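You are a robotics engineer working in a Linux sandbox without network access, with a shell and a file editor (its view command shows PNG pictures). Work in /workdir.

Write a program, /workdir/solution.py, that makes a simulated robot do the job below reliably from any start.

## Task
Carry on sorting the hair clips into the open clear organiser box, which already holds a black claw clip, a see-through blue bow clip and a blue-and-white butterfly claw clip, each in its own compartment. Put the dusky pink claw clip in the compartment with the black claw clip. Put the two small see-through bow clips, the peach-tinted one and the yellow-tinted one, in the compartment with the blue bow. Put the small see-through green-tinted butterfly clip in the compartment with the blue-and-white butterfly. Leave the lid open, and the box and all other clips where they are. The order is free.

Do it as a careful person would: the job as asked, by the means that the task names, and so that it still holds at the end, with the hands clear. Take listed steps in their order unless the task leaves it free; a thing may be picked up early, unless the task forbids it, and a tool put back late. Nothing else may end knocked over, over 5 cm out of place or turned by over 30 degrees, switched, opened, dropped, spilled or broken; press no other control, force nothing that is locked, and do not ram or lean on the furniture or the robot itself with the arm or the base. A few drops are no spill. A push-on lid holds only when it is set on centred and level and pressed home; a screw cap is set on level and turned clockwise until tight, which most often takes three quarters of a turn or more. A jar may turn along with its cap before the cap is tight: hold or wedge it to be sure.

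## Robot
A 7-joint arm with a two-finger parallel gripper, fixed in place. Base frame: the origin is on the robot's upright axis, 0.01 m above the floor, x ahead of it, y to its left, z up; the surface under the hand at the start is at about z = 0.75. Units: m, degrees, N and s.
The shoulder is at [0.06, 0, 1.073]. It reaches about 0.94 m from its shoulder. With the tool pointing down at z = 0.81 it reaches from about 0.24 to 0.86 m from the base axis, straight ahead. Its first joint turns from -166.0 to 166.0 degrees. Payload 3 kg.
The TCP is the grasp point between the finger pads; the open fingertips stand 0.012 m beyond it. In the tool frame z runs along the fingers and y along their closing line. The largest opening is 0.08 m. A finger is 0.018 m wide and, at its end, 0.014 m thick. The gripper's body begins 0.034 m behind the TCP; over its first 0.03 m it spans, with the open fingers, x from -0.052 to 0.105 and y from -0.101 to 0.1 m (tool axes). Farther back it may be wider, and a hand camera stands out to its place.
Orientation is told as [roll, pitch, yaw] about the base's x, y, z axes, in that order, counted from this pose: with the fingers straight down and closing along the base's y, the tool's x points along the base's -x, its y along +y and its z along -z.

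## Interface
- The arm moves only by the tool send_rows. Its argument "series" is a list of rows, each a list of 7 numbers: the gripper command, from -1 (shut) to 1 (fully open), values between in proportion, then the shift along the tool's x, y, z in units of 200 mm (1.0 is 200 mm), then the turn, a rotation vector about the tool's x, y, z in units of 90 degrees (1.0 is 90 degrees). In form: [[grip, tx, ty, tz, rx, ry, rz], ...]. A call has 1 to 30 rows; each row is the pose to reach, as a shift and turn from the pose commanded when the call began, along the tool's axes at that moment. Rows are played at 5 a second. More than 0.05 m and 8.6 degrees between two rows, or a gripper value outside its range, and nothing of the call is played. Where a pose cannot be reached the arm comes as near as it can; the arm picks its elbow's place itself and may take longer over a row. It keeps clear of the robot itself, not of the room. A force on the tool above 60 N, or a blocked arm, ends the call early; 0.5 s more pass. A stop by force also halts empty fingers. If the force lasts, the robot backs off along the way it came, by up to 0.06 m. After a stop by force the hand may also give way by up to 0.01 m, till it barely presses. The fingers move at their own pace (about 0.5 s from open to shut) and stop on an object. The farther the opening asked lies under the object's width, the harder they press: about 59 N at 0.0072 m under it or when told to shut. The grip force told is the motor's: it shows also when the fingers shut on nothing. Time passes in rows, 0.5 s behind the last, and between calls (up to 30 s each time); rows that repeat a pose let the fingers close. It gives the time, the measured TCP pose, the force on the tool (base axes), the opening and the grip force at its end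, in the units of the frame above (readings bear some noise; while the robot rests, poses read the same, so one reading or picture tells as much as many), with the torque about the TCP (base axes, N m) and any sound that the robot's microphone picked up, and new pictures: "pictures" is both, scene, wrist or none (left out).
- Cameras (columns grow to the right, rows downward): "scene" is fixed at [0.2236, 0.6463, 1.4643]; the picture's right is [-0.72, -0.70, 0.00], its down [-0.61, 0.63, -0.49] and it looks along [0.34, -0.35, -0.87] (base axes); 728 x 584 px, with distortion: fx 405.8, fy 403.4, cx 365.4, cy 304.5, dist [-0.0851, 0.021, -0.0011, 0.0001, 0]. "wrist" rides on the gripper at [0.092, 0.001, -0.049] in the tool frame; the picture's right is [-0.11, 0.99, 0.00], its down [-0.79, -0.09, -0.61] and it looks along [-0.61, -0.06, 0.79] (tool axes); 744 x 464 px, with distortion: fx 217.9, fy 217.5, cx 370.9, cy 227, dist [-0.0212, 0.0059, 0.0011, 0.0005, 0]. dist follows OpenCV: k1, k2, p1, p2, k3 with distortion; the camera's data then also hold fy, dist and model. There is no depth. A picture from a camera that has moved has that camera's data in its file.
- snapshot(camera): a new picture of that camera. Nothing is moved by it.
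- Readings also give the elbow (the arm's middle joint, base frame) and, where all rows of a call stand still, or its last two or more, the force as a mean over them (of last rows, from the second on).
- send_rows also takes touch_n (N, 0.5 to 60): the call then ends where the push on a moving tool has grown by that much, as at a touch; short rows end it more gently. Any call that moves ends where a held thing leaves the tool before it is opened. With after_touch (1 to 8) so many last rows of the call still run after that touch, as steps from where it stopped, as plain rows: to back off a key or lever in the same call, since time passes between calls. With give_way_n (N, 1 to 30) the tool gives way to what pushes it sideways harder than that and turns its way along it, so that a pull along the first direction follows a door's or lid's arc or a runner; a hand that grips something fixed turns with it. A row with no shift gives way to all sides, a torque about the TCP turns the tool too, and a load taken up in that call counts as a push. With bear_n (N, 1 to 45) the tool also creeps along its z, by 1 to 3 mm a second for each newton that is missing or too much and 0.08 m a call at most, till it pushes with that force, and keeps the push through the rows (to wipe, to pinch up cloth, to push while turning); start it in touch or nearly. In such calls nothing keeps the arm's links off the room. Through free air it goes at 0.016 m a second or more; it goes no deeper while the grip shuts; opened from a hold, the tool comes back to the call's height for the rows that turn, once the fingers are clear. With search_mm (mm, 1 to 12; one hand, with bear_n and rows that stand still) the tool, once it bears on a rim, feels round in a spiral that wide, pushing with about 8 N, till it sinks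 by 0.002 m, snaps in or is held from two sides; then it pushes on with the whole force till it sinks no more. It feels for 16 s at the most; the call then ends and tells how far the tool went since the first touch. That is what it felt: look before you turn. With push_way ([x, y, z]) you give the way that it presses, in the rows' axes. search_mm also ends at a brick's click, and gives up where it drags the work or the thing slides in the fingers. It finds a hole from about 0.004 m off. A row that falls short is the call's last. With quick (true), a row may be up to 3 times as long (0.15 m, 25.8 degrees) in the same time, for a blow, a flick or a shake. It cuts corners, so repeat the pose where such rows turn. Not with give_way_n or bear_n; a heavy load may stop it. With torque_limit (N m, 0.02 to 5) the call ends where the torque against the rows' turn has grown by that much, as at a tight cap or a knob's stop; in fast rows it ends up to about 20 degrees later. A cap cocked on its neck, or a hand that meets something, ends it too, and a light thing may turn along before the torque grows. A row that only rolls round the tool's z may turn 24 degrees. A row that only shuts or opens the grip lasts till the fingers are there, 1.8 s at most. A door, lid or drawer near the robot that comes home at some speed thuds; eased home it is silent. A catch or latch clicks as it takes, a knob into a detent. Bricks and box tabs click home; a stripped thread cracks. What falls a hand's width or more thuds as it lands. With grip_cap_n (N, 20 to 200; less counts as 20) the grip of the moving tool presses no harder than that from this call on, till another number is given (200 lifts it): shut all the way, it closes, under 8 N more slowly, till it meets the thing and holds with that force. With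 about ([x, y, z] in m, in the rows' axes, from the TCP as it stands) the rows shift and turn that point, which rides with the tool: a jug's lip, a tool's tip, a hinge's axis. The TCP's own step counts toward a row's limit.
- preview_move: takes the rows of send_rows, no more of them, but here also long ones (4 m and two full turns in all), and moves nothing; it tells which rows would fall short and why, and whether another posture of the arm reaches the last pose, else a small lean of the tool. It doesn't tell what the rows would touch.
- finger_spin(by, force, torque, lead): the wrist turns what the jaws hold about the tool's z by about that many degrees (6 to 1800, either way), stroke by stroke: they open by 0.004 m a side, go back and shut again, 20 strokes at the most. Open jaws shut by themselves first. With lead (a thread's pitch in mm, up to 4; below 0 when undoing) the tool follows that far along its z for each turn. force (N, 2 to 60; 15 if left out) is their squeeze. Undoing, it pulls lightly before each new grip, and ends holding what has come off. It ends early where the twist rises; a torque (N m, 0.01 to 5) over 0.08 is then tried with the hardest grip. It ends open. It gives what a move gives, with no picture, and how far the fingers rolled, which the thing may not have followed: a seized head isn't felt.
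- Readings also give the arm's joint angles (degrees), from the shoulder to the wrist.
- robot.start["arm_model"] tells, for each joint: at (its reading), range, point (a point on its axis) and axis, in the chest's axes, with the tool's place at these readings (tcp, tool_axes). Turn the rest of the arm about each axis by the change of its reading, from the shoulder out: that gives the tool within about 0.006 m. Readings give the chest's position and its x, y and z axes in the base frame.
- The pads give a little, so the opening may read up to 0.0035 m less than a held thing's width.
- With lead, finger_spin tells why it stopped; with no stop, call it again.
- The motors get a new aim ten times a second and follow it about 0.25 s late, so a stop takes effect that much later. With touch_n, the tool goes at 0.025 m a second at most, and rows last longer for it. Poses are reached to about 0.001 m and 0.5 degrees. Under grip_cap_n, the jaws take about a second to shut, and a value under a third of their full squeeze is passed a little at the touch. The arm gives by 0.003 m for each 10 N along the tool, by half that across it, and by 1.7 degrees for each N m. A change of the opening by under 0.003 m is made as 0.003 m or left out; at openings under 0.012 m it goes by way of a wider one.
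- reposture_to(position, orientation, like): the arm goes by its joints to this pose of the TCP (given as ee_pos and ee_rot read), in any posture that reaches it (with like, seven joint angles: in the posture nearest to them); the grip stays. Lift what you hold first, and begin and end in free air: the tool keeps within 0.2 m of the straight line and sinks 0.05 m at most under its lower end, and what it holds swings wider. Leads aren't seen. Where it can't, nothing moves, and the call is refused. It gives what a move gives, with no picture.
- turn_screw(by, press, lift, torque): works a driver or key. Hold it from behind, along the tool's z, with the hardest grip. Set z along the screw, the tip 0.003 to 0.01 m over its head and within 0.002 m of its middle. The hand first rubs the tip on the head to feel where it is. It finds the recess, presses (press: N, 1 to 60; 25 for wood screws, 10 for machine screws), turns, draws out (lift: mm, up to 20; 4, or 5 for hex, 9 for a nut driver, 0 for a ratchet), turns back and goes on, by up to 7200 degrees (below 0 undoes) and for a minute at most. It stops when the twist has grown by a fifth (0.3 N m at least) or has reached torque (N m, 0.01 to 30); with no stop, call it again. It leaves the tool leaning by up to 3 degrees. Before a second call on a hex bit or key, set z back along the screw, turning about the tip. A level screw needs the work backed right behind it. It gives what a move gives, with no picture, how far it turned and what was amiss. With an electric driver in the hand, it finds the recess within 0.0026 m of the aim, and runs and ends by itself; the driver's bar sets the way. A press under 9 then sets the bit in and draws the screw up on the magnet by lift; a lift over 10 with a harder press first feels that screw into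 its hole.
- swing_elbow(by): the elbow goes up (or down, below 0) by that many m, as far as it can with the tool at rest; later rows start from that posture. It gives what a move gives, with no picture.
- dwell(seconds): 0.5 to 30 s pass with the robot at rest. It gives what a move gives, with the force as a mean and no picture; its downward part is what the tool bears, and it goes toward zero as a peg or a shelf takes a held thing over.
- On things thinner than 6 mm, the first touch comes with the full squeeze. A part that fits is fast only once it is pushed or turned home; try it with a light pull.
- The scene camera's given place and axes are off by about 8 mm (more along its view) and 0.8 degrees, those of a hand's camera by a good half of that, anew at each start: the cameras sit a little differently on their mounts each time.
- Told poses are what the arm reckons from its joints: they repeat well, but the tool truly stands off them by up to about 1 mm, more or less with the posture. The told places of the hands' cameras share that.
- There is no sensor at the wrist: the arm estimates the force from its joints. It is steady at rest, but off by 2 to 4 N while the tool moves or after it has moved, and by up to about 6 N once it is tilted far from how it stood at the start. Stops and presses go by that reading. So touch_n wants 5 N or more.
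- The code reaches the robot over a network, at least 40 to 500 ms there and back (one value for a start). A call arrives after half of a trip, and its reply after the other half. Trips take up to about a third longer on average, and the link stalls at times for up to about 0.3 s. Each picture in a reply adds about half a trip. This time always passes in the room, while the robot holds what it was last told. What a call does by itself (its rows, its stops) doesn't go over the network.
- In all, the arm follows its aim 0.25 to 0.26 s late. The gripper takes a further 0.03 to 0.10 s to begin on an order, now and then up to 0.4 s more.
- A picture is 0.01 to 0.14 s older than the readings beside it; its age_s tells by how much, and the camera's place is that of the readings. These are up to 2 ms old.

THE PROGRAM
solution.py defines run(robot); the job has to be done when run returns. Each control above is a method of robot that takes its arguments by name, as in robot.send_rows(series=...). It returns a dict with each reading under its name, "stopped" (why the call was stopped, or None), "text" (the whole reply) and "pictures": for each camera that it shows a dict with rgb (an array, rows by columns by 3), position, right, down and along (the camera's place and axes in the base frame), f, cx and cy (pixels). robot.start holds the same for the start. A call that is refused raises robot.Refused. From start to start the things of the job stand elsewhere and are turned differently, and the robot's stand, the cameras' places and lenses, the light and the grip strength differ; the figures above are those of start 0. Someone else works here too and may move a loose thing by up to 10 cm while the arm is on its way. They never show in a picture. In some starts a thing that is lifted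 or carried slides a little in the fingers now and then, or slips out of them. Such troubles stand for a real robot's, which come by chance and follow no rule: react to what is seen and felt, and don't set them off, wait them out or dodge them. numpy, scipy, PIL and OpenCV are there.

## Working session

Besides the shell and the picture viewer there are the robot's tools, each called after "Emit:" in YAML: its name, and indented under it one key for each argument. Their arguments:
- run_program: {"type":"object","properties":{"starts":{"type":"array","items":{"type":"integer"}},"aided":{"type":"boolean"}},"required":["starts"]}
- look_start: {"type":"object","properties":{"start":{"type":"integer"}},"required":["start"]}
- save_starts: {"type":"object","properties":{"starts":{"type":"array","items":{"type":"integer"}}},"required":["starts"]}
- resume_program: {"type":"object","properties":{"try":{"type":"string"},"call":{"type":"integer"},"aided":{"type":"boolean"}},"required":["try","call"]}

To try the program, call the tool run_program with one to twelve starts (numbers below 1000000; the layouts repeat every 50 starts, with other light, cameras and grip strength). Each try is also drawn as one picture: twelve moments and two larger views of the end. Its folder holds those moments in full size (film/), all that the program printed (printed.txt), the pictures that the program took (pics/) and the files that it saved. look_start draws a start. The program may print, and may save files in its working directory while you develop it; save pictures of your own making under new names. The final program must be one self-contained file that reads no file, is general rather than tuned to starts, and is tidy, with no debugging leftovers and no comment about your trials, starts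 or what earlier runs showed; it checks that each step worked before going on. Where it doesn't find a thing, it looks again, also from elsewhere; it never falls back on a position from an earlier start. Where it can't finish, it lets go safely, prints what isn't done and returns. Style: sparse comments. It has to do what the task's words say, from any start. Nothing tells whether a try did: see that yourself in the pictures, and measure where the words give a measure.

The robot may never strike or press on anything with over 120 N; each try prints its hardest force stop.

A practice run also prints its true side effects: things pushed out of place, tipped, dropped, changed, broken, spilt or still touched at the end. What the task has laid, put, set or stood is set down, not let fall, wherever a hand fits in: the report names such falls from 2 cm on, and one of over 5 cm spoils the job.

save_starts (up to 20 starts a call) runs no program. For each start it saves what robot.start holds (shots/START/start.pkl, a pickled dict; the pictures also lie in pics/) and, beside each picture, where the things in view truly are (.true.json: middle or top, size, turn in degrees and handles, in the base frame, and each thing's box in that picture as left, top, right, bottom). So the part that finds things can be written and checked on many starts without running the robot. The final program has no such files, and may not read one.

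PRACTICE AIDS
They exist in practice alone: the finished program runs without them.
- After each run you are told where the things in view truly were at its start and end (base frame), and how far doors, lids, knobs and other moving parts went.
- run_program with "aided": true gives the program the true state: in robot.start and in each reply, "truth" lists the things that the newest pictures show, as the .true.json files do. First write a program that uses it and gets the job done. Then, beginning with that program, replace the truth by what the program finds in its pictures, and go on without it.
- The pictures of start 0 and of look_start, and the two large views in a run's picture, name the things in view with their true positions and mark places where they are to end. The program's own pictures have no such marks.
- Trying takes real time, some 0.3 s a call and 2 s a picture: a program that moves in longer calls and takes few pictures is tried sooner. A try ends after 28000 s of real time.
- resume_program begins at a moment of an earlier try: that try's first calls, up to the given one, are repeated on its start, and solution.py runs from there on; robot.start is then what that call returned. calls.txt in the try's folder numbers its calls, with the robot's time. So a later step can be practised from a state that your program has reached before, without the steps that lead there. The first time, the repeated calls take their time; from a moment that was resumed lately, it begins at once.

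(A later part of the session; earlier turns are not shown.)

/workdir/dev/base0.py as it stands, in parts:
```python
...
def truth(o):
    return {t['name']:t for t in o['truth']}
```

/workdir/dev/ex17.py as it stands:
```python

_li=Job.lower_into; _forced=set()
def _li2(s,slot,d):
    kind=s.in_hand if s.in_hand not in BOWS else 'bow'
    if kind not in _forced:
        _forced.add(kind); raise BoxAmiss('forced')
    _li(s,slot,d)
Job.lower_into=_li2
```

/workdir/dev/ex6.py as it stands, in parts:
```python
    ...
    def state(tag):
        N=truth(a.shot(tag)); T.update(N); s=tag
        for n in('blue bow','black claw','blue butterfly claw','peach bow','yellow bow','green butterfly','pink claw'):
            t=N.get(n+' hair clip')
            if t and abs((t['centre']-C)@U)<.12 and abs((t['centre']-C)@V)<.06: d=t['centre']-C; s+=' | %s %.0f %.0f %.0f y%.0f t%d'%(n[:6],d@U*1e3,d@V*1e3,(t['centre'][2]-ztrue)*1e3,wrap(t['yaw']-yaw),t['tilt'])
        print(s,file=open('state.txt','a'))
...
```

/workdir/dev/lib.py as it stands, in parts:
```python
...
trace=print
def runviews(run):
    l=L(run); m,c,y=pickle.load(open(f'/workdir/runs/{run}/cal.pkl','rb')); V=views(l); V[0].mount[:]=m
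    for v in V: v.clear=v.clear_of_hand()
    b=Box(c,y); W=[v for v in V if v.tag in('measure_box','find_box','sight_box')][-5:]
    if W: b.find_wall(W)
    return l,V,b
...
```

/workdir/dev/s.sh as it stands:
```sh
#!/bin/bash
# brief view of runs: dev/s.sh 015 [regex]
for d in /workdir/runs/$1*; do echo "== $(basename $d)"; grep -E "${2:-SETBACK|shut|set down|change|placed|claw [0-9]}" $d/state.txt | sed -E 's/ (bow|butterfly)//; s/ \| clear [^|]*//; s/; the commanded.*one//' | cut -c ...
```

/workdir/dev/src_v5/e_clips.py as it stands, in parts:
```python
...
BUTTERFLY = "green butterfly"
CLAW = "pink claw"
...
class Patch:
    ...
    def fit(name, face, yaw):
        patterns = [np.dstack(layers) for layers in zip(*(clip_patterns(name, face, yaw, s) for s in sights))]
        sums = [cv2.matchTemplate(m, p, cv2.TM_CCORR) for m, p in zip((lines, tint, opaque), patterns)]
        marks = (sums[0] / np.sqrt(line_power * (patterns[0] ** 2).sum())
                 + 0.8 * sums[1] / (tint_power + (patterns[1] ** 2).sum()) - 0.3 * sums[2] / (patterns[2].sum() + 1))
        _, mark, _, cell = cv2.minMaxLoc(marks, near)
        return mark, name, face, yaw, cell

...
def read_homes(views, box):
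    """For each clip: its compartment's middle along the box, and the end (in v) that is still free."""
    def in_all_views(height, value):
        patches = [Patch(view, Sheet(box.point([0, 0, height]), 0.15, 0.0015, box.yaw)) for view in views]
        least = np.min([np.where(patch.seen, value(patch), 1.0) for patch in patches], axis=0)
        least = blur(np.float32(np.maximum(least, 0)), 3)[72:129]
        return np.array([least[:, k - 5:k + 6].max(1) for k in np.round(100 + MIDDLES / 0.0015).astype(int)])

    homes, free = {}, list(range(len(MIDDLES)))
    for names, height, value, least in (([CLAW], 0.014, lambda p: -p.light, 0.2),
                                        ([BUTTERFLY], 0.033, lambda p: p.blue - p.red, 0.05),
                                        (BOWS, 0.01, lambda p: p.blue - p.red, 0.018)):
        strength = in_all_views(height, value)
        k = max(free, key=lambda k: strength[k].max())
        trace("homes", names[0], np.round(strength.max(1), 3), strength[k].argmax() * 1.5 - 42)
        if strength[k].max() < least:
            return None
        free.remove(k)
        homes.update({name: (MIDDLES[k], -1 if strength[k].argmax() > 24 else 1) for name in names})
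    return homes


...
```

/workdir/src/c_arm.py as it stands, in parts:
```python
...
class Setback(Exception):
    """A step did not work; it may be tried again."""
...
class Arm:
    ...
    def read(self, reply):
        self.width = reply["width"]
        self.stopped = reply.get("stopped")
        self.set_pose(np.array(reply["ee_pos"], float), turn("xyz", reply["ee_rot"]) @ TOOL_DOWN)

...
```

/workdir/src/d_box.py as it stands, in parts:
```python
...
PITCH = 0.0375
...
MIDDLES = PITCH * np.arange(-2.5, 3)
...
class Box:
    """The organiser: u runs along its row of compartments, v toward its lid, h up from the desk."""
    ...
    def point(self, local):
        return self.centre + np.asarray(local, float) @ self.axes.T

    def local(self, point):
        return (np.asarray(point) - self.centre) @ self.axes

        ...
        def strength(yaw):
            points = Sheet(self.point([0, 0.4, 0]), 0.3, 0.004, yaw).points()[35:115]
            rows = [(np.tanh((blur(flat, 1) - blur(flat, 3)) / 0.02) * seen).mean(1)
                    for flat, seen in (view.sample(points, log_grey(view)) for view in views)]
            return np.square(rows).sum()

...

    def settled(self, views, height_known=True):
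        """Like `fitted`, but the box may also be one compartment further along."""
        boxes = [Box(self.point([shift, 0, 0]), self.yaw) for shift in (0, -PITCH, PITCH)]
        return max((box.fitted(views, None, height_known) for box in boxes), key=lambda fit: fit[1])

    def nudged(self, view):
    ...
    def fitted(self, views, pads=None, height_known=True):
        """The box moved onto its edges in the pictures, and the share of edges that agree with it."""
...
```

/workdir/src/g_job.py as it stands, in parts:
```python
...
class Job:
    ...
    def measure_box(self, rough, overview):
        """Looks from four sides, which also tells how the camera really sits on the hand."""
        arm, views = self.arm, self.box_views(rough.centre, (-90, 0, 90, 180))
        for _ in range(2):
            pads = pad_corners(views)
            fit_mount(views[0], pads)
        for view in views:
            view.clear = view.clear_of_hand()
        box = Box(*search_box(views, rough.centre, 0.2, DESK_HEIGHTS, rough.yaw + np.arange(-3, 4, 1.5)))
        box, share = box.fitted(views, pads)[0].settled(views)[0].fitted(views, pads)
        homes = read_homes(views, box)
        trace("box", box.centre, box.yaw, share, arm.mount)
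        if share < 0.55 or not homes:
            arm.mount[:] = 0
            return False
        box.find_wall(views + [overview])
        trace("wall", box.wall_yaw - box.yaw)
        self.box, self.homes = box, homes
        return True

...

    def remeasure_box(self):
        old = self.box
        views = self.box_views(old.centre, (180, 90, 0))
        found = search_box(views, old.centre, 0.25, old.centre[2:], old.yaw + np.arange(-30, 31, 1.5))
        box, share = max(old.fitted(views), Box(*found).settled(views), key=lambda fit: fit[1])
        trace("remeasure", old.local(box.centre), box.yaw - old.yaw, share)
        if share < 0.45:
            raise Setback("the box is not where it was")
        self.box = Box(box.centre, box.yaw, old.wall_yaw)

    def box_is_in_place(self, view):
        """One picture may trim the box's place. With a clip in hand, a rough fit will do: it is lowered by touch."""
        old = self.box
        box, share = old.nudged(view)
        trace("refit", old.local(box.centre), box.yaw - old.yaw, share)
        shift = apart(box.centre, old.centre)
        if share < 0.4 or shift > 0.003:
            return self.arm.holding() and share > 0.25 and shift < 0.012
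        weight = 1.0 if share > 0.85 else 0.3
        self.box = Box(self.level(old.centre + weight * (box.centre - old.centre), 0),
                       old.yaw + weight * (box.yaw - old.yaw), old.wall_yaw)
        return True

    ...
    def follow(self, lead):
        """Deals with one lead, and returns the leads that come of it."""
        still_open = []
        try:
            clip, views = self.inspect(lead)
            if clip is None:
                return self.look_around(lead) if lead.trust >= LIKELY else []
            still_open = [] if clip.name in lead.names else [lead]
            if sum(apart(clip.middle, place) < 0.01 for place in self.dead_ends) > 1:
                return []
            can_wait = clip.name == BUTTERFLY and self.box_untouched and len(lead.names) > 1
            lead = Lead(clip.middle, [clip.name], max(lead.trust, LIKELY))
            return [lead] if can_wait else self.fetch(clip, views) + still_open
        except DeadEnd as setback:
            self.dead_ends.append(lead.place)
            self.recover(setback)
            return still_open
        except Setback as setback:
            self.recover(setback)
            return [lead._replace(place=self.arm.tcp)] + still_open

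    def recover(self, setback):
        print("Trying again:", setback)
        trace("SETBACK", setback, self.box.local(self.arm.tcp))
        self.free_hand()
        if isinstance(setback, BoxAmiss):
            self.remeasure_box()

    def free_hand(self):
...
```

Emit:
run_program:
  starts: [259,263,286]
  aided: true

```text
start 259: the program ran to its end; ended at 721 s after 398 calls; force stops 0; side effects: peach bow hair clip was let fall 4 cm into its place; picture: runs/041_start259/film.png
truly, at the start (base frame, m): pink claw hair clip middle [0.72, 0.354, 0.764], turned -18.0 degrees; organiser box first compartment top [0.799, 0.236, 0.76], turned -80.0 degrees; peach bow hair clip middle [0.763, 0.403, 0.764], turned 31.0 degrees; organiser box third compartment top [0.812, 0.162, 0.76], turned -80.0 degrees; green butterfly hair clip middle [0.657, 0.339, 0.764], turned -126.0 degrees; organiser box fifth compartment top [0.826, 0.088, 0.76], turned -80.0 degrees; yellow bow hair clip middle [0.574, 0.171, 0.764], turned 58.0 degrees; white plush rabbit middle [0.638, -0.052, 0.774]; silver bow hair clip middle [0.6, 0.061, 0.764], turned -79.0 degrees; cream spotted bow hair clip middle [0.582, 0.109, 0.766], turned 1.0 degrees; cream spotted bow hair clip jaw middle [0.578, 0.11, 0.76], turned to -0.0 degrees (shut 0.0, open 24.0); pink flat hair clip jaw middle [0.653, 0.039, 0.769], turned to -0.0 degrees (shut 0.0, open 26.0); pink flat hair clip middle [0.646, 0.038, 0.764], turned -171.0 degrees; blue flat hair clip middle [0.648, 0.027, 0.759], turned -149.0 degrees; pink bear hair clip middle [0.607, 0.141, 0.765], turned -87.0 degrees
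truly, at the end (base frame, m): pink claw hair clip middle [0.795, 0.195, 0.767], turned 10.0 degrees; organiser box first compartment top [0.795, 0.235, 0.76], turned -80.0 degrees; peach bow hair clip middle [0.794, 0.162, 0.767], turned 36.0 degrees; organiser box third compartment top [0.808, 0.161, 0.76], turned -80.0 degrees; green butterfly hair clip middle [0.802, 0.081, 0.768], turned 164.0 degrees; organiser box fifth compartment top [0.822, 0.087, 0.76], turned -80.0 degrees; yellow bow hair clip middle [0.797, 0.154, 0.772], turned -51.0 degrees; pink claw hair clip jaw middle [0.794, 0.198, 0.78], turned to -0.0 degrees (shut 0.0, open 52.0); blue bow hair clip middle [0.826, 0.166, 0.773], turned -88.0 degrees; black claw hair clip jaw middle [0.817, 0.239, 0.775], turned to -0.0 degrees (shut 0.0, open 52.0); clear organiser box middle [0.808, 0.142, 0.785], turned -80.0 degrees; yellow bow hair clip jaw middle [0.799, 0.159, 0.769], turned to -0.0 degrees (shut 0.0, open 24.0); yellow box handle middle [0.89, 0.157, 0.789], turned to 0.3 degrees (shut 0.0, open 90.0); black claw hair clip middle [0.815, 0.239, 0.766], turned -83.0 degrees; blue butterfly claw hair clip jaw middle [0.837, 0.089, 0.784], turned to -0.0 degrees (shut 0.0, open 52.0); organiser box lid middle [0.914, 0.161, 0.789], turned to 194.0 degrees (shut 0.0, open 194.0)
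truly, parts that move: cream spotted bow hair clip jaw turns from 0 (shut) to 24 (open) degrees: -0 at the start, -0 to -0 on the way, -0 at the end; pink flat hair clip jaw turns from 0 (shut) to 26 (open) degrees: -0 at the start, -0 to -0 on the way, -0 at the end; black flat hair clip jaw turns from 0 (shut) to 26 (open) degrees: -0 at the start, -0 to -0 on the way, -0 at the end; frosted flat hair clip jaw turns from 0 (shut) to 26 (open) degrees: -0 at the start, -0 to -0 on the way, -0 at the end; blue star hair clip jaw turns from 0 (shut) to 24 (open) degrees: -0 at the start, -0 to -0 on the way, -0 at the end; blue butterfly claw hair clip jaw turns from 0 (shut) to 52 (open) degrees: -0 at the start, -0 to -0 on the way, -0 at the end; yellow box handle turns from 0 (shut) to 90 (open) degrees: 0.2 at the start, 0.2 to 0.3 on the way, 0.3 at the end; organiser box lid turns from 0 (shut) to 194 (open) degrees: 194 at the start, 194 to 194 on the way, 194 at the end
Trying again: forced
Trying again: forced
Trying again: the fingers shut on nothing
Trying again: forced

start 263: the program ran to its end; ended at 814 s after 508 calls; force stops 0; side effects: green butterfly hair clip was let fall 2 cm into its place; picture: runs/041_start263/film.png
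truly, at the start (base frame, m): pink claw hair clip middle [0.614, 0.496, 0.774], turned -18.0 degrees; organiser box first compartment top [0.73, 0.409, 0.771], turned -77.0 degrees; peach bow hair clip middle [0.63, 0.612, 0.774], turned -61.0 degrees; organiser box third compartment top [0.747, 0.336, 0.771], turned -77.0 degrees; green butterfly hair clip middle [0.492, 0.427, 0.774], turned -12.0 degrees; organiser box fifth compartment top [0.764, 0.263, 0.771], turned -77.0 degrees; yellow bow hair clip middle [0.623, 0.711, 0.774], turned 55.0 degrees; cream spotted bow hair clip middle [0.522, 0.237, 0.777], turned 5.0 degrees; pink bear hair clip middle [0.545, 0.271, 0.776], turned -82.0 degrees; silver bow hair clip middle [0.513, 0.207, 0.775], turned -34.0 degrees; black flat hair clip jaw middle [0.59, 0.307, 0.778], turned to -0.0 degrees (shut 0.0, open 26.0); clear shell hair clip middle [0.549, 0.565, 0.775], turned -43.0 degrees; long pale pink hair clip middle [0.567, 0.254, 0.774], turned 8.0 degrees; blue star hair clip middle [0.581, 0.282, 0.775], turned -93.0 degrees; clear shell hair clip jaw middle [0.547, 0.567, 0.769], turned to -0.0 degrees (shut 0.0, open 24.0); black flat hair clip middle [0.595, 0.3, 0.775], turned -34.0 degrees
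truly, at the end (base frame, m): pink claw hair clip middle [0.723, 0.405, 0.777], turned 11.0 degrees; organiser box first compartment top [0.73, 0.409, 0.771], turned -77.0 degrees; peach bow hair clip middle [0.744, 0.33, 0.787], turned 17.0 degrees; organiser box third compartment top [0.747, 0.336, 0.771], turned -77.0 degrees; green butterfly hair clip middle [0.745, 0.257, 0.778], turned -109.0 degrees; organiser box fifth compartment top [0.764, 0.263, 0.771], turned -77.0 degrees; yellow bow hair clip middle [0.737, 0.333, 0.777], turned 12.0 degrees; pink claw hair clip jaw middle [0.722, 0.408, 0.791], turned to -0.0 degrees (shut 0.0, open 52.0); black claw hair clip jaw middle [0.757, 0.415, 0.785], turned to -0.0 degrees (shut 0.0, open 52.0); black claw hair clip middle [0.755, 0.415, 0.776], turned -77.0 degrees; blue bow hair clip middle [0.766, 0.341, 0.783], turned -84.0 degrees; clear organiser box middle [0.748, 0.317, 0.795], turned -77.0 degrees; yellow box handle middle [0.829, 0.336, 0.799], turned to 0.3 degrees (shut 0.0, open 90.0); organiser box lid middle [0.853, 0.341, 0.799], turned to 194.0 degrees (shut 0.0, open 194.0); blue butterfly claw hair clip jaw middle [0.779, 0.266, 0.794], turned to -0.0 degrees (shut 0.0, open 52.0); blue butterfly claw hair clip middle [0.779, 0.265, 0.781], turned -97.0 degrees
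truly, parts that move: black flat hair clip jaw turns from 0 (shut) to 26 (open) degrees: -0 at the start, -0 to -0 on the way, -0 at the end; clear shell hair clip jaw turns from 0 (shut) to 24 (open) degrees: -0 at the start, -0 to -0 on the way, -0 at the end; pink plush hair clip jaw turns from 0 (shut) to 24 (open) degrees: -0 at the start, -0 to -0 on the way, -0 at the end; pink flat hair clip jaw turns from 0 (shut) to 26 (open) degrees: -0 at the start, -0 to -0 on the way, -0 at the end; frosted flat hair clip jaw turns from 0 (shut) to 26 (open) degrees: -0 at the start, -0 to -0 on the way, -0 at the end; blue flat hair clip jaw turns from 0 (shut) to 26 (open) degrees: -0 at the start, -0 to -0 on the way, -0 at the end; blue butterfly claw hair clip jaw turns from 0 (shut) to 52 (open) degrees: -0 at the start, -0 to -0 on the way, -0 at the end; yellow box handle turns from 0 (shut) to 90 (open) degrees: 0.2 at the start, 0.2 to 0.3 on the way, 0.3 at the end
Trying again: forced
Trying again: forced
Trying again: forced
Trying again: the clip has slipped out

start 286: the program ran to its end; ended at 1226 s after 878 calls; force stops 0; side effects: peach bow hair clip was let fall 2 cm into its place; picture: runs/041_start286/film.png
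truly, at the start (base frame, m): pink claw hair clip middle [0.685, 0.33, 0.763], turned -19.0 degrees; organiser box first compartment top [0.743, 0.244, 0.759], turned -74.0 degrees; peach bow hair clip middle [0.539, 0.306, 0.763], turned -76.0 degrees; organiser box third compartment top [0.764, 0.172, 0.759], turned -74.0 degrees; green butterfly hair clip middle [0.552, 0.404, 0.763], turned -76.0 degrees; organiser box fifth compartment top [0.784, 0.099, 0.759], turned -74.0 degrees; yellow bow hair clip middle [0.757, 0.368, 0.763], turned 88.0 degrees; white plush rabbit middle [0.592, -0.07, 0.773]; silver bow hair clip middle [0.522, 0.04, 0.763], turned -34.0 degrees; pink flat hair clip jaw middle [0.609, 0.014, 0.768], turned to -0.0 degrees (shut 0.0, open 26.0); pink flat hair clip middle [0.602, 0.015, 0.763], turned 173.0 degrees; blue flat hair clip middle [0.6, 0.004, 0.758], turned -165.0 degrees; blue flat hair clip jaw middle [0.608, 0.006, 0.762], turned to -0.0 degrees (shut 0.0, open 26.0); pink plush hair clip jaw middle [0.683, -0.06, 0.79], turned to -0.0 degrees (shut 0.0, open 24.0); cream spotted bow hair clip middle [0.55, 0.095, 0.765], turned -4.0 degrees; pink plush hair clip middle [0.687, -0.059, 0.786], turned -1.0 degrees
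truly, at the end (base frame, m): pink claw hair clip middle [0.73, 0.237, 0.777], turned -157.0 degrees; organiser box first compartment top [0.743, 0.24, 0.759], turned -71.0 degrees; peach bow hair clip middle [0.761, 0.168, 0.767], turned 28.0 degrees; organiser box third compartment top [0.767, 0.169, 0.759], turned -71.0 degrees; green butterfly hair clip middle [0.782, 0.098, 0.773], turned -75.0 degrees; organiser box fifth compartment top [0.791, 0.098, 0.759], turned -71.0 degrees; yellow bow hair clip middle [0.75, 0.177, 0.772], turned 25.0 degrees; lilac flower hair clip middle [0.626, 0.102, 0.769], turned 9.0 degrees; black flat hair clip jaw middle [0.627, 0.152, 0.767], turned to -0.0 degrees (shut 0.0, open 26.0); black flat hair clip middle [0.631, 0.145, 0.764], turned -41.0 degrees; blue star hair clip middle [0.615, 0.13, 0.763], turned -102.0 degrees; lilac flower hair clip jaw middle [0.625, 0.102, 0.763], turned to -0.0 degrees (shut 0.0, open 24.0); frosted flat hair clip jaw middle [0.668, 0.161, 0.762], turned to -0.0 degrees (shut 0.0, open 26.0); blue star hair clip jaw middle [0.612, 0.131, 0.759], turned to -0.0 degrees (shut 0.0, open 24.0); pink bear hair clip middle [0.578, 0.125, 0.764], turned -92.0 degrees; long pale pink hair clip middle [0.597, 0.104, 0.763], turned -2.0 degrees
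truly, parts that move: pink flat hair clip jaw turns from 0 (shut) to 26 (open) degrees: -0 at the start, -0 to -0 on the way, -0 at the end; blue flat hair clip jaw turns from 0 (shut) to 26 (open) degrees: -0 at the start, -0 to -0 on the way, -0 at the end; pink plush hair clip jaw turns from 0 (shut) to 24 (open) degrees: -0 at the start, -0 to -0 on the way, -0 at the end; black flat hair clip jaw turns from 0 (shut) to 26 (open) degrees: -0 at the start, -0 to -0 on the way, -0 at the end; frosted flat hair clip jaw turns from 0 (shut) to 26 (open) degrees: -0 at the start, -0 to -0 on the way, -0 at the end; blue star hair clip jaw turns from 0 (shut) to 24 (open) degrees: -0 at the start, -0 to -0 on the way, -0 at the end; blue butterfly claw hair clip jaw turns from 0 (shut) to 52 (open) degrees: -0 at the start, -0 to -0 on the way, -0 at the end; yellow box handle turns from 0 (shut) to 90 (open) degrees: 0.3 at the start, 0.3 to 0.4 on the way, 0.4 at the end
Trying again: the clip has slipped out
Trying again: forced
Trying again: forced
Trying again: the clip has slipped out
Trying again: the clip has slipped out
Trying again: forced
Trying again: the clip does not show in its compartment
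Trying again: the box is not where it was
Not done: the pink claw clip was not seen to end in its compartment.
```

```bash
cd /workdir; dev/s.sh 041 "SETBACK| remeasure | box \[| change |lowered pink|placed pink"; grep -B3 -A3 " remeasure " runs/041_start286/state.txt | grep -E "refit|remeasure" | cut -c1-100
```

```text
== 041_start259
  18 p5 box [0.8158 0.1435 0.7585] -79.44 0.7903 [0.0067 -0.0005 -0.0018 -0.0103 0.0084 -0.0110]
  95 p19 SETBACK forced [-0.0181 -0.0037 0.0759]
 154 p25 change 0.7556
 166 p28 remeasure [0.0002 0.0001 0.0000] 0.08057 0.7957
 198 p32 SETBACK forced [0.0567 -0.0121 0.0750]
 228 p35 remeasure [0.0001 -0.0003 0.0000] 0.08977 0.7957
 253 p38 SETBACK the fingers shut on nothing [-0.0731 -0.2295 0.0118]
 324 p51 change 0.6957
 377 p58 change 0.7584
 419 p66 SETBACK forced [-0.0929 -0.0056 0.0959]
 447 p69 remeasure [0.0377 -0.0002 0.0000] 0.02595 0.75
 701 p143 lowered pink claw [0.0001 -0.0070 0.0338] 0.036 None | inhand [ 1.  0. 27.] y-0 t104| blue  -58 18 15 y-8 t27 | pink  -92 -7 19 y90 t104
 717 p145 placed pink claw| blue  -58 18 15 y-8 t27 | pink  -92 -7 9 y90 t104
 717 p146 change 0.8677
== 041_start263
  15 p5 box [0.7512 0.3180 0.7682] -76.69 0.8151 [-0.0000 0.0025 0.0004 0.0095 0.0092 -0.0048]
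 130 p28 SETBACK forced [-0.0180 -0.0017 0.0753]
 158 p31 remeasure [-0.0001 0.0001 0.0000] 0.1755 0.7872
 302 p57 change 0.8942
 328 p61 SETBACK forced [0.0551 -0.0118 0.0752]
 354 p64 remeasure [-0.0003 0.0001 0.0000] 0.3574 0.883
 449 p88 SETBACK forced [-0.0937 -0.0069 0.0955]
 475 p91 remeasure [-0.0002 -0.0001 0.0000] 0.1652 0.8617
 694 p168 change 0.805
 740 p175 change 0.7886
 762 p180 SETBACK the clip has slipped out [-0.2059 -0.0929 0.0658]
 798 p186 lowered pink claw [0.0003 -0.0075 0.0335] 0.0359 None | inhand [ 1. -1. 26.] y2 t104| blue  -19 20 15 y-7 t27 | pink  -92 -6 20 y92 t104
 811 p188 placed pink claw| blue  -19 20 15 y-7 t27 | pink  -92 -7 9 y88 t104
 811 p189 change 0.7793
== 041_start286
  13 p5 box [0.7693 0.1541 0.7565] -74.04 0.6667 [-0.0057 -0.0026 -0.0024 -0.0078 0.0146 -0.0041]
  73 p20 SETBACK the clip has slipped out [-0.2108 -0.1786 0.0492]
 100 p24 SETBACK forced [-0.0185 -0.0015 0.0745]
 124 p27 remeasure [-0.0002 -0.0003 0.0000] 0.1481 0.5591
 264 p57 change 0.6963
 425 p94 change 0.8994
 453 p98 SETBACK forced [0.0552 -0.0126 0.0745]
 480 p101 remeasure [-0.0004 -0.0001 0.0000] 0.1114 0.4624
 530 p114 SETBACK the clip has slipped out [-0.2117 -0.1105 0.0708]
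 587 p127 change 0.6902
 610 p132 SETBACK the clip has slipped out [-0.2522 -0.0764 0.0702]
 637 p138 SETBACK forced [-0.0934 -0.0079 0.0955]
 662 p141 remeasure [0.0004 -0.0002 0.0000] -0.0705 0.5269
 733 p163 placed pink claw| blue  -21 16 17 y-5 t31 | pink  -99 -155 18 y-142 t105
 733 p164 change 0.1385
 735 p164 SETBACK the clip does not show in its compartment [-0.0935 -0.1100 0.0965]
 764 p170 lowered pink claw [0.0002 -0.0074 0.0590] 0.0347 stopped in row 4: the force on the tool changed by as much as was asked; the commanded pos 
 772 p171 lowered pink claw [0.0022 -0.0089 0.0341] 0.0347 None | inhand [-0.  1. 17.] y13 t114| blue  -18 20 16 y-4 t27 | pink  -92 -10 30 y-77 t114
 794 p176 remeasure [0.0404 0.0046 0.0000] 2.707 0.4368
 794 p176 SETBACK the box is not where it was [0.0015 0.0303 0.1431]
 100 p24 refit [-0.0005 0.0003 -0.0010] 0.002601 0.9
 124 p27 remeasure [-0.0002 -0.0003 0.0000] 0.1481 0.5591
 453 p98 refit [0.0007 0.0001 0.0000] -0.09657 0.7778
 480 p101 remeasure [-0.0004 -0.0001 0.0000] 0.1114 0.4624
 637 p138 refit [-0.0001 0.0002 -0.0004] -0.07583 0.8333
 662 p141 remeasure [0.0004 -0.0002 0.0000] -0.0705 0.5269
 786 p173 refit [0.0036 0.0032 0.0004] 2.704 0.9444
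 794 p176 remeasure [0.0404 0.0046 0.0000] 2.707 0.4368
```

```bash
cd /workdir && python3 - <<'E'
def sub(f,a,b):
    s=open(f).read(); assert s.count(a)==1,(f,a,s.count(a)); open(f,'w').write(s.replace(a,b))
g='src/g_job.py'
sub(g,'''    def remeasure_box(self):
        old = self.box
''','''    def remeasure_box(self):
        """The edges repeat along the box, so the clips in it have to tell which compartment is which."""
        old = self.box
''')
sub(g,'''        trace("remeasure", old.local(box.centre), box.yaw - old.yaw, share)
        if share < 0.45:
            raise Setback("the box is not where it was")
        self.box = Box(box.centre, box.yaw, old.wall_yaw)
''','''        homes = read_homes(views, box)
        shifts = [homes[name][0] - self.homes[name][0] for name in (CLAW, BUTTERFLY) if name in homes]
        trace("remeasure", old.local(box.centre), box.yaw - old.yaw, share, shifts)
        if share < 0.35 or len(shifts) < 2 or np.ptp(shifts) > PITCH / 2:
            raise Setback("the box is not where it was")
        self.box = Box(box.point([shifts[0], 0, 0]), box.yaw, old.wall_yaw)
''')
sub(g,'if share < 0.55 or not homes:','if share < 0.55 or set(homes) != set(self.left):')
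sub('src/e_clips.py','''        if strength[k].max() < least:
            return None
        free.remove(k)
        homes.update({name: (MIDDLES[k], -1 if strength[k].argmax() > 24 else 1) for name in names})
''','''        if strength[k].max() >= least:
            free.remove(k)
            homes.update({name: (MIDDLES[k], -1 if strength[k].argmax() > 24 else 1) for name in names})
''')
sub('src/e_clips.py','''"""For each clip: its compartment's middle along the box, and the end (in v) that is still free."""''','''"""For each clip whose like is seen: its compartment's middle along the box, and the end (in v) that is free."""''')
sub(g,'''            self.recover(setback)
            return [lead._replace(place=self.arm.tcp)] + still_open
''','''            return [lead._replace(place=self.recover(setback))] + still_open
''')
sub(g,'''    def recover(self, setback):
''','''    def recover(self, setback):
        """Frees the hand, and tells where to look for the clip."""
''')
sub(g,'''        if isinstance(setback, BoxAmiss):
            self.remeasure_box()
''','''        place = self.arm.tcp
        if isinstance(setback, BoxAmiss):
            self.remeasure_box()
        return place
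''')
E
cat > dev/t57.py <<'E'
from lib import *
import lib,re
for f in sorted(glob.glob('/workdir/runs/03[6-8]*/state.txt')+glob.glob('/workdir/runs/04*/state.txt')):
    ks=[int(m) for m in re.findall(r' p(\d+) remeasure',open(f).read())]
    if not ks: continue
    run=f.split('/')[-2]; l,V,_=runviews(run)
    m=re.search(r' box \[(\S+) (\S+) (\S+)\] (\S+)',open(f).read()); old=Box([float(x) for x in m.groups()[:3]],float(m[4]),0)
    for k in ks:
        said=[]; lib.trace=lambda *a,**kw: said.append(a)
        j=Job.__new__(Job); j.box=old; j.homes={CLAW:(MIDDLES[0],-1),BUTTERFLY:(MIDDLES[4],-1)}; j.box_views=lambda *a:V[k-3:k]
        try: j.remeasure_box(); t=V[k-1].truth['organiser box first compartment']['top']; res='first comp. err mm %s'%np.round(1e3*(j.box.local(t)-[MIDDLES[0],0,0])[:2],1)
        except Setback as e: res=str(e)
        print(run,k,res,'share %.2f'%said[-1][3],np.round(said[-1][4],3),[np.sort(a[2])[:-3:-1].round(2).tolist() for a in said[:2]])
E
cd dev && timeout 550 python3 t57.py | sed -E 's/([0-9]\.[0-9]{3})[0-9]+/\1/g'
```

```text
037_start257 47 first comp. err mm [-0.3  0.8] share 0.90 [0. 0.] [[0.449, 0.180], [0.280, 0.009]]
040_start36 29 first comp. err mm [1.  0.6] share 0.79 [0. 0.] [[0.560, 0.150], [0.349, 0.050]]
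040_start36 35 first comp. err mm [0.9 0.7] share 0.83 [0. 0.] [[0.560, 0.159], [0.340, 0.050]]
041_start259 28 first comp. err mm [0.1 0.3] share 0.81 [0. 0.] [[0.740, 0.150], [0.300, 0.039]]
041_start259 35 first comp. err mm [0.2 0.6] share 0.80 [0. 0.] [[0.740, 0.170], [0.310, 0.039]]
041_start259 69 first comp. err mm [-0.3  0.3] share 0.78 [0. 0.] [[0.759, 0.159], [0.310, 0.039]]
041_start263 31 first comp. err mm [0.3 0.4] share 0.79 [0. 0.] [[0.509, 0.109], [0.310, 0.009]]
041_start263 64 first comp. err mm [0.4 0.4] share 0.88 [0. 0.] [[0.509, 0.119], [0.310, 0.009]]
041_start263 91 first comp. err mm [0.1 0.3] share 0.86 [0. 0.] [[0.5, 0.109], [0.310, 0.009]]
041_start286 27 first comp. err mm [ 0.1 -0.2] share 0.56 [0. 0.] [[0.670, 0.159], [0.310, 0.019]]
041_start286 101 first comp. err mm [ 0.6 -0.2] share 0.45 [0. 0.] [[0.709, 0.270], [0.300, 0.019]]
041_start286 141 first comp. err mm [-0.  -0.3] share 0.53 [0. 0.] [[0.699, 0.270], [0.289, 0.039]]
041_start286 176 the box is not where it was share 0.46 [ 0.038 -0.037] [[0.219, 0.129], [0.280, 0.029]]
```

```bash
cd /workdir && python3 - <<'E'
def sub(f,a,b):
    s=open(f).read(); assert s.count(a)==1,(f,a,s.count(a)); open(f,'w').write(s.replace(a,b))
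g='src/g_job.py'
s=open(g).read(); i=s.index('        homes = read_homes(views, box)\n        shifts'); j=s.index('    def box_is_in_place')
open(g,'w').write(s[:i]+'''        trace("remeasure", old.local(box.centre), box.yaw - old.yaw, share)
        for box in box.lookalikes():
            middles = {name: middle for name, (middle, _) in read_homes(views, box).items()}
            if share > 0.35 and all(middles.get(name) == self.homes[name][0] for name in (CLAW, BUTTERFLY)):
                self.box = Box(box.centre, box.yaw, old.wall_yaw)
                return
        raise Setback("the box is not where it was")

'''+s[j:])
sub('src/d_box.py','''    def settled(self, views, height_known=True):
        """Like `fitted`, but the box may also be one compartment further along."""
        boxes = [Box(self.point([shift, 0, 0]), self.yaw) for shift in (0, -PITCH, PITCH)]
        return max((box.fitted(views, None, height_known) for box in boxes), key=lambda fit: fit[1])
''','''    def lookalikes(self):
        return [Box(self.point([shift, 0, 0]), self.yaw) for shift in (0, -PITCH, PITCH)]

    def settled(self, views, height_known=True):
        """Like `fitted`, but the box may also be one compartment further along."""
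        return max((box.fitted(views, None, height_known) for box in self.lookalikes()), key=lambda fit: fit[1])
''')
E
cat > dev/t57.py <<'E'
from lib import *
import lib,re
for f in sorted(glob.glob('/workdir/runs/03[6-8]*/state.txt')+glob.glob('/workdir/runs/04*/state.txt')):
    ks=[int(m) for m in re.findall(r' p(\d+) remeasure',open(f).read())]
    if not ks: continue
    run=f.split('/')[-2]; l,V,_=runviews(run)
    m=re.search(r' box \[(\S+) (\S+) (\S+)\] (\S+)',open(f).read()); first=Box([float(x) for x in m.groups()[:3]],float(m[4]),0)
    lib.trace=lambda *a,**kw: None
    for k in ks:
        out=[]
        for old in first.lookalikes():
            j=Job.__new__(Job); j.box=old; j.homes={CLAW:(MIDDLES[0],-1),BUTTERFLY:(MIDDLES[4],-1)}; j.box_views=lambda *a:V[k-3:k]
            try: j.remeasure_box(); t=V[k-1].truth['organiser box first compartment']['top']; out.append(str(np.round(1e3*(j.box.local(t)-[MIDDLES[0],0,0])[:2],1)))
            except Setback as e: out.append('FAIL')
        print(run,k,*out)
E
cd dev && timeout 570 python3 t57.py; cd .. && ./build.sh dev dev/ex17.py; awk 'length>120 && !/trace\(/' src/*.py
```

```text
037_start257 47 [-0.3  0.8] [-0.3  0.8] [-0.3  0.8]
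040_start36 29 [1.  0.6] [1.  0.6] [1.  0.6]
040_start36 35 [0.9 0.7] [0.8 0.7] [0.9 0.7]
041_start259 28 [0.1 0.3] [0.1 0.2] [0.1 0.3]
041_start259 35 [0.2 0.6] [0.2 0.4] [0.2 0.6]
041_start259 69 [-0.3  0.3] [-0.3  0.3] [-0.3  0.3]
041_start263 31 [0.3 0.4] [0.3 0.4] [0.3 0.4]
041_start263 64 [0.4 0.4] [0.4 0.4] [0.4 0.4]
041_start263 91 [0.1 0.3] [0.1 0.3] [0.1 0.3]
041_start286 27 [ 0.1 -0.2] [ 0.1 -0.2] [ 0.1 -0.2]
041_start286 101 [ 0.6 -0.2] [ 0.6 -0.2] [ 0.6 -0.2]
041_start286 141 [-0.  -0.3] [-0.  -0.3] [-0.  -0.3]
041_start286 176 [ 0.1 -0.5] [ 0.1 -0.5] [ 0.1 -0.5]
1333 solution.py
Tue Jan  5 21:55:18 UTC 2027
```

```bash
cd /workdir && ls runs | tail -4 && grep -c "lookalikes" solution.py && tail -8 solution.py
```

```text
040_start36
041_start259
041_start263
041_start286
3

_li=Job.lower_into; _forced=set()
def _li2(s,slot,d):
    kind=s.in_hand if s.in_hand not in BOWS else 'bow'
    if kind not in _forced:
        _forced.add(kind); raise BoxAmiss('forced')
    _li(s,slot,d)
Job.lower_into=_li2
```

Emit:
run_program:
  starts: [259,286,281]
  aided: true

```text
start 259: the program ran to its end; ended at 925 s after 454 calls; force stops 0; side effects: peach bow hair clip was let fall 3 cm into its place; picture: runs/042_start259/film.png
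truly, at the start (base frame, m): pink claw hair clip middle [0.72, 0.354, 0.764], turned -18.0 degrees; organiser box first compartment top [0.799, 0.236, 0.76], turned -80.0 degrees; peach bow hair clip middle [0.763, 0.403, 0.764], turned 31.0 degrees; organiser box third compartment top [0.812, 0.162, 0.76], turned -80.0 degrees; green butterfly hair clip middle [0.657, 0.339, 0.764], turned -126.0 degrees; organiser box fifth compartment top [0.826, 0.088, 0.76], turned -80.0 degrees; yellow bow hair clip middle [0.574, 0.171, 0.764], turned 58.0 degrees; white plush rabbit middle [0.638, -0.052, 0.774]; silver bow hair clip middle [0.6, 0.061, 0.764], turned -79.0 degrees; cream spotted bow hair clip middle [0.582, 0.109, 0.766], turned 1.0 degrees; cream spotted bow hair clip jaw middle [0.578, 0.11, 0.76], turned to -0.0 degrees (shut 0.0, open 24.0); pink flat hair clip jaw middle [0.653, 0.039, 0.769], turned to -0.0 degrees (shut 0.0, open 26.0); pink flat hair clip middle [0.646, 0.038, 0.764], turned -171.0 degrees; blue flat hair clip middle [0.648, 0.027, 0.759], turned -149.0 degrees; pink bear hair clip middle [0.607, 0.141, 0.765], turned -87.0 degrees
truly, at the end (base frame, m): pink claw hair clip middle [0.785, 0.232, 0.767], turned 12.0 degrees; organiser box first compartment top [0.795, 0.235, 0.76], turned -79.0 degrees; peach bow hair clip middle [0.79, 0.16, 0.765], turned 15.0 degrees; organiser box third compartment top [0.809, 0.162, 0.76], turned -79.0 degrees; green butterfly hair clip middle [0.797, 0.083, 0.767], turned 51.0 degrees; organiser box fifth compartment top [0.823, 0.088, 0.76], turned -79.0 degrees; yellow bow hair clip middle [0.801, 0.151, 0.771], turned 15.0 degrees; blue butterfly claw hair clip jaw middle [0.838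, 0.09, 0.784], turned to -0.0 degrees (shut 0.0, open 52.0); clear organiser box middle [0.809, 0.143, 0.785], turned -79.0 degrees; blue butterfly claw hair clip middle [0.838, 0.09, 0.77], turned -99.0 degrees; yellow box handle middle [0.891, 0.158, 0.789], turned to 0.3 degrees (shut 0.0, open 90.0); blue bow hair clip middle [0.827, 0.167, 0.773], turned -87.0 degrees; organiser box lid middle [0.915, 0.163, 0.789], turned to 194.0 degrees (shut 0.0, open 194.0); pink plush hair clip jaw middle [0.729, -0.033, 0.791], turned to -0.0 degrees (shut 0.0, open 24.0); pink plush hair clip middle [0.733, -0.033, 0.787], turned 4.0 degrees; frosted flat hair clip jaw middle [0.696, 0.09, 0.763], turned to -0.0 degrees (shut 0.0, open 26.0)
truly, parts that move: cream spotted bow hair clip jaw turns from 0 (shut) to 24 (open) degrees: -0 at the start, -0 to -0 on the way, -0 at the end; pink flat hair clip jaw turns from 0 (shut) to 26 (open) degrees: -0 at the start, -0 to -0 on the way, -0 at the end; black flat hair clip jaw turns from 0 (shut) to 26 (open) degrees: -0 at the start, -0 to -0 on the way, -0 at the end; frosted flat hair clip jaw turns from 0 (shut) to 26 (open) degrees: -0 at the start, -0 to -0 on the way, -0 at the end; blue star hair clip jaw turns from 0 (shut) to 24 (open) degrees: -0 at the start, -0 to -0 on the way, -0 at the end; blue butterfly claw hair clip jaw turns from 0 (shut) to 52 (open) degrees: -0 at the start, -0 to -0 on the way, -0 at the end; yellow box handle turns from 0 (shut) to 90 (open) degrees: 0.2 at the start, 0.2 to 0.3 on the way, 0.3 at the end; organiser box lid turns from 0 (shut) to 194 (open) degrees: 194 at the start, 194 to 194 on the way, 194 at the end
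Trying again: forced
Trying again: forced
Trying again: forced

start 286: the program ran to its end; ended at 1186 s after 689 calls; force stops 0; side effects: none; picture: runs/042_start286/film.png
truly, at the start (base frame, m): pink claw hair clip middle [0.685, 0.33, 0.763], turned -19.0 degrees; organiser box first compartment top [0.743, 0.244, 0.759], turned -74.0 degrees; peach bow hair clip middle [0.539, 0.306, 0.763], turned -76.0 degrees; organiser box third compartment top [0.764, 0.172, 0.759], turned -74.0 degrees; green butterfly hair clip middle [0.552, 0.404, 0.763], turned -76.0 degrees; organiser box fifth compartment top [0.784, 0.099, 0.759], turned -74.0 degrees; yellow bow hair clip middle [0.757, 0.368, 0.763], turned 88.0 degrees; white plush rabbit middle [0.592, -0.07, 0.773]; silver bow hair clip middle [0.522, 0.04, 0.763], turned -34.0 degrees; pink flat hair clip jaw middle [0.609, 0.014, 0.768], turned to -0.0 degrees (shut 0.0, open 26.0); pink flat hair clip middle [0.602, 0.015, 0.763], turned 173.0 degrees; blue flat hair clip middle [0.6, 0.004, 0.758], turned -165.0 degrees; blue flat hair clip jaw middle [0.608, 0.006, 0.762], turned to -0.0 degrees (shut 0.0, open 26.0); pink plush hair clip jaw middle [0.683, -0.06, 0.79], turned to -0.0 degrees (shut 0.0, open 24.0); cream spotted bow hair clip middle [0.55, 0.095, 0.765], turned -4.0 degrees; pink plush hair clip middle [0.687, -0.059, 0.786], turned -1.0 degrees
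truly, at the end (base frame, m): pink claw hair clip middle [0.736, 0.24, 0.766], turned 15.0 degrees; organiser box first compartment top [0.743, 0.244, 0.759], turned -74.0 degrees; peach bow hair clip middle [0.751, 0.169, 0.766], turned 12.0 degrees; organiser box third compartment top [0.763, 0.172, 0.759], turned -74.0 degrees; green butterfly hair clip middle [0.754, 0.098, 0.773], turned -41.0 degrees; organiser box fifth compartment top [0.784, 0.099, 0.759], turned -74.0 degrees; yellow bow hair clip middle [0.76, 0.16, 0.771], turned 16.0 degrees; lilac flower hair clip middle [0.626, 0.102, 0.769], turned 9.0 degrees; blue star hair clip middle [0.615, 0.13, 0.763], turned -102.0 degrees; long pale pink hair clip middle [0.597, 0.104, 0.763], turned -2.0 degrees; pink flat hair clip jaw middle [0.609, 0.014, 0.768], turned to -0.0 degrees (shut 0.0, open 26.0); black flat hair clip middle [0.631, 0.145, 0.764], turned -41.0 degrees; black flat hair clip jaw middle [0.627, 0.152, 0.767], turned to -0.0 degrees (shut 0.0, open 26.0); long pale pink hair clip jaw middle [0.596, 0.104, 0.757], turned to -0.0 degrees (shut 0.0, open 24.0); pink bear hair clip middle [0.578, 0.125, 0.764], turned -92.0 degrees; pink flat hair clip middle [0.602, 0.015, 0.763], turned 173.0 degrees
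truly, parts that move: pink flat hair clip jaw turns from 0 (shut) to 26 (open) degrees: -0 at the start, -0 to -0 on the way, -0 at the end; blue flat hair clip jaw turns from 0 (shut) to 26 (open) degrees: -0 at the start, -0 to -0 on the way, -0 at the end; pink plush hair clip jaw turns from 0 (shut) to 24 (open) degrees: -0 at the start, -0 to -0 on the way, -0 at the end; black flat hair clip jaw turns from 0 (shut) to 26 (open) degrees: -0 at the start, -0 to -0 on the way, -0 at the end; frosted flat hair clip jaw turns from 0 (shut) to 26 (open) degrees: -0 at the start, -0 to -0 on the way, -0 at the end; blue star hair clip jaw turns from 0 (shut) to 24 (open) degrees: -0 at the start, -0 to -0 on the way, -0 at the end; blue butterfly claw hair clip jaw turns from 0 (shut) to 52 (open) degrees: -0 at the start, -0 to -0 on the way, -0 at the end; yellow box handle turns from 0 (shut) to 90 (open) degrees: 0.3 at the start, 0.3 to 0.4 on the way, 0.4 at the end
Trying again: the clip has slipped out
Trying again: the clip has slipped out
Trying again: forced
Trying again: the fingers shut on nothing
Trying again: forced
Trying again: the clip has slipped out
Trying again: the clip has slipped out
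Trying again: the clip does not show in its compartment
Trying again: forced
Trying again: the clip has slipped out
Trying again: the fingers shut on nothing
Not done: the green butterfly clip was not seen to end in its compartment.

start 281: the program ran to its end; ended at 483 s after 287 calls; force stops 0; side effects: green butterfly hair clip was let fall 3 cm into its place; picture: runs/042_start281/film.png
truly, at the start (base frame, m): pink claw hair clip middle [0.704, 0.356, 0.767], turned -31.0 degrees; organiser box first compartment top [0.799, 0.25, 0.764], turned -102.0 degrees; peach bow hair clip middle [0.547, 0.307, 0.767], turned -123.0 degrees; organiser box third compartment top [0.783, 0.177, 0.764], turned -102.0 degrees; green butterfly hair clip middle [0.611, 0.488, 0.767], turned 11.0 degrees; organiser box fifth compartment top [0.767, 0.104, 0.764], turned -102.0 degrees; yellow bow hair clip middle [0.618, 0.248, 0.767], turned 68.0 degrees; white plush rabbit middle [0.627, -0.062, 0.777]; silver bow hair clip middle [0.527, 0.084, 0.768], turned 16.0 degrees; silver bow hair clip jaw middle [0.524, 0.083, 0.761], turned to -0.0 degrees (shut 0.0, open 24.0); cotton bud tub lid middle [0.712, -0.356, 0.846], turned 158.0 degrees; pink plush hair clip jaw middle [0.718, -0.045, 0.794], turned to -0.0 degrees (shut 0.0, open 24.0); pink plush hair clip middle [0.722, -0.044, 0.79], turned 4.0 degrees; blue flat hair clip middle [0.645, 0.029, 0.762], turned -176.0 degrees; blue flat hair clip jaw middle [0.653, 0.029, 0.766], turned to -0.0 degrees (shut 0.0, open 26.0); pink flat hair clip jaw middle [0.655, 0.037, 0.772], turned to -0.0 degrees (shut 0.0, open 26.0)
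truly, at the end (base frame, m): pink claw hair clip middle [0.792, 0.251, 0.77], turned -13.0 degrees; organiser box first compartment top [0.799, 0.25, 0.764], turned -102.0 degrees; peach bow hair clip middle [0.77, 0.177, 0.77], turned -97.0 degrees; organiser box third compartment top [0.783, 0.177, 0.764], turned -102.0 degrees; green butterfly hair clip middle [0.748, 0.108, 0.769], turned 173.0 degrees; organiser box fifth compartment top [0.767, 0.104, 0.764], turned -102.0 degrees; yellow bow hair clip middle [0.778, 0.173, 0.778], turned -16.0 degrees; pink claw hair clip jaw middle [0.792, 0.253, 0.783], turned to -0.0 degrees (shut 0.0, open 52.0); black claw hair clip jaw middle [0.827, 0.244, 0.778], turned to -0.0 degrees (shut 0.0, open 52.0); black claw hair clip middle [0.825, 0.244, 0.769], turned -103.0 degrees; blue bow hair clip middle [0.801, 0.174, 0.776], turned -107.0 degrees; clear organiser box middle [0.776, 0.16, 0.788], turned -102.0 degrees; yellow box handle middle [0.857, 0.142, 0.792], turned to 0.4 degrees (shut 0.0, open 90.0); organiser box lid middle [0.881, 0.136, 0.792], turned to 194.0 degrees (shut 0.0, open 194.0); blue butterfly claw hair clip jaw middle [0.781, 0.1, 0.787], turned to -0.0 degrees (shut 0.0, open 52.0); green butterfly hair clip jaw middle [0.748, 0.107, 0.774], turned to -0.0 degrees (shut 0.0, open 24.0)
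truly, parts that move: silver bow hair clip jaw turns from 0 (shut) to 24 (open) degrees: -0 at the start, -0 to -0 on the way, -0 at the end; pink plush hair clip jaw turns from 0 (shut) to 24 (open) degrees: -0 at the start, -0 to -0 on the way, -0 at the end; blue flat hair clip jaw turns from 0 (shut) to 26 (open) degrees: -0 at the start, -0 to -0 on the way, -0 at the end; pink flat hair clip jaw turns from 0 (shut) to 26 (open) degrees: -0 at the start, -0 to -0 on the way, -0 at the end; black flat hair clip jaw turns from 0 (shut) to 26 (open) degrees: -0 at the start, -0 to -0 on the way, -0 at the end; frosted flat hair clip jaw turns from 0 (shut) to 26 (open) degrees: -0 at the start, -0 to -0 on the way, -0 at the end; blue butterfly claw hair clip jaw turns from 0 (shut) to 52 (open) degrees: -0 at the start, -0 to -0 on the way, -0 at the end; yellow box handle turns from 0 (shut) to 90 (open) degrees: 0.3 at the start, 0.3 to 0.4 on the way, 0.4 at the end
Trying again: forced
Trying again: forced
Trying again: the fingers shut on nothing
Trying again: the clip does not sit right in the fingers
Trying again: forced
```

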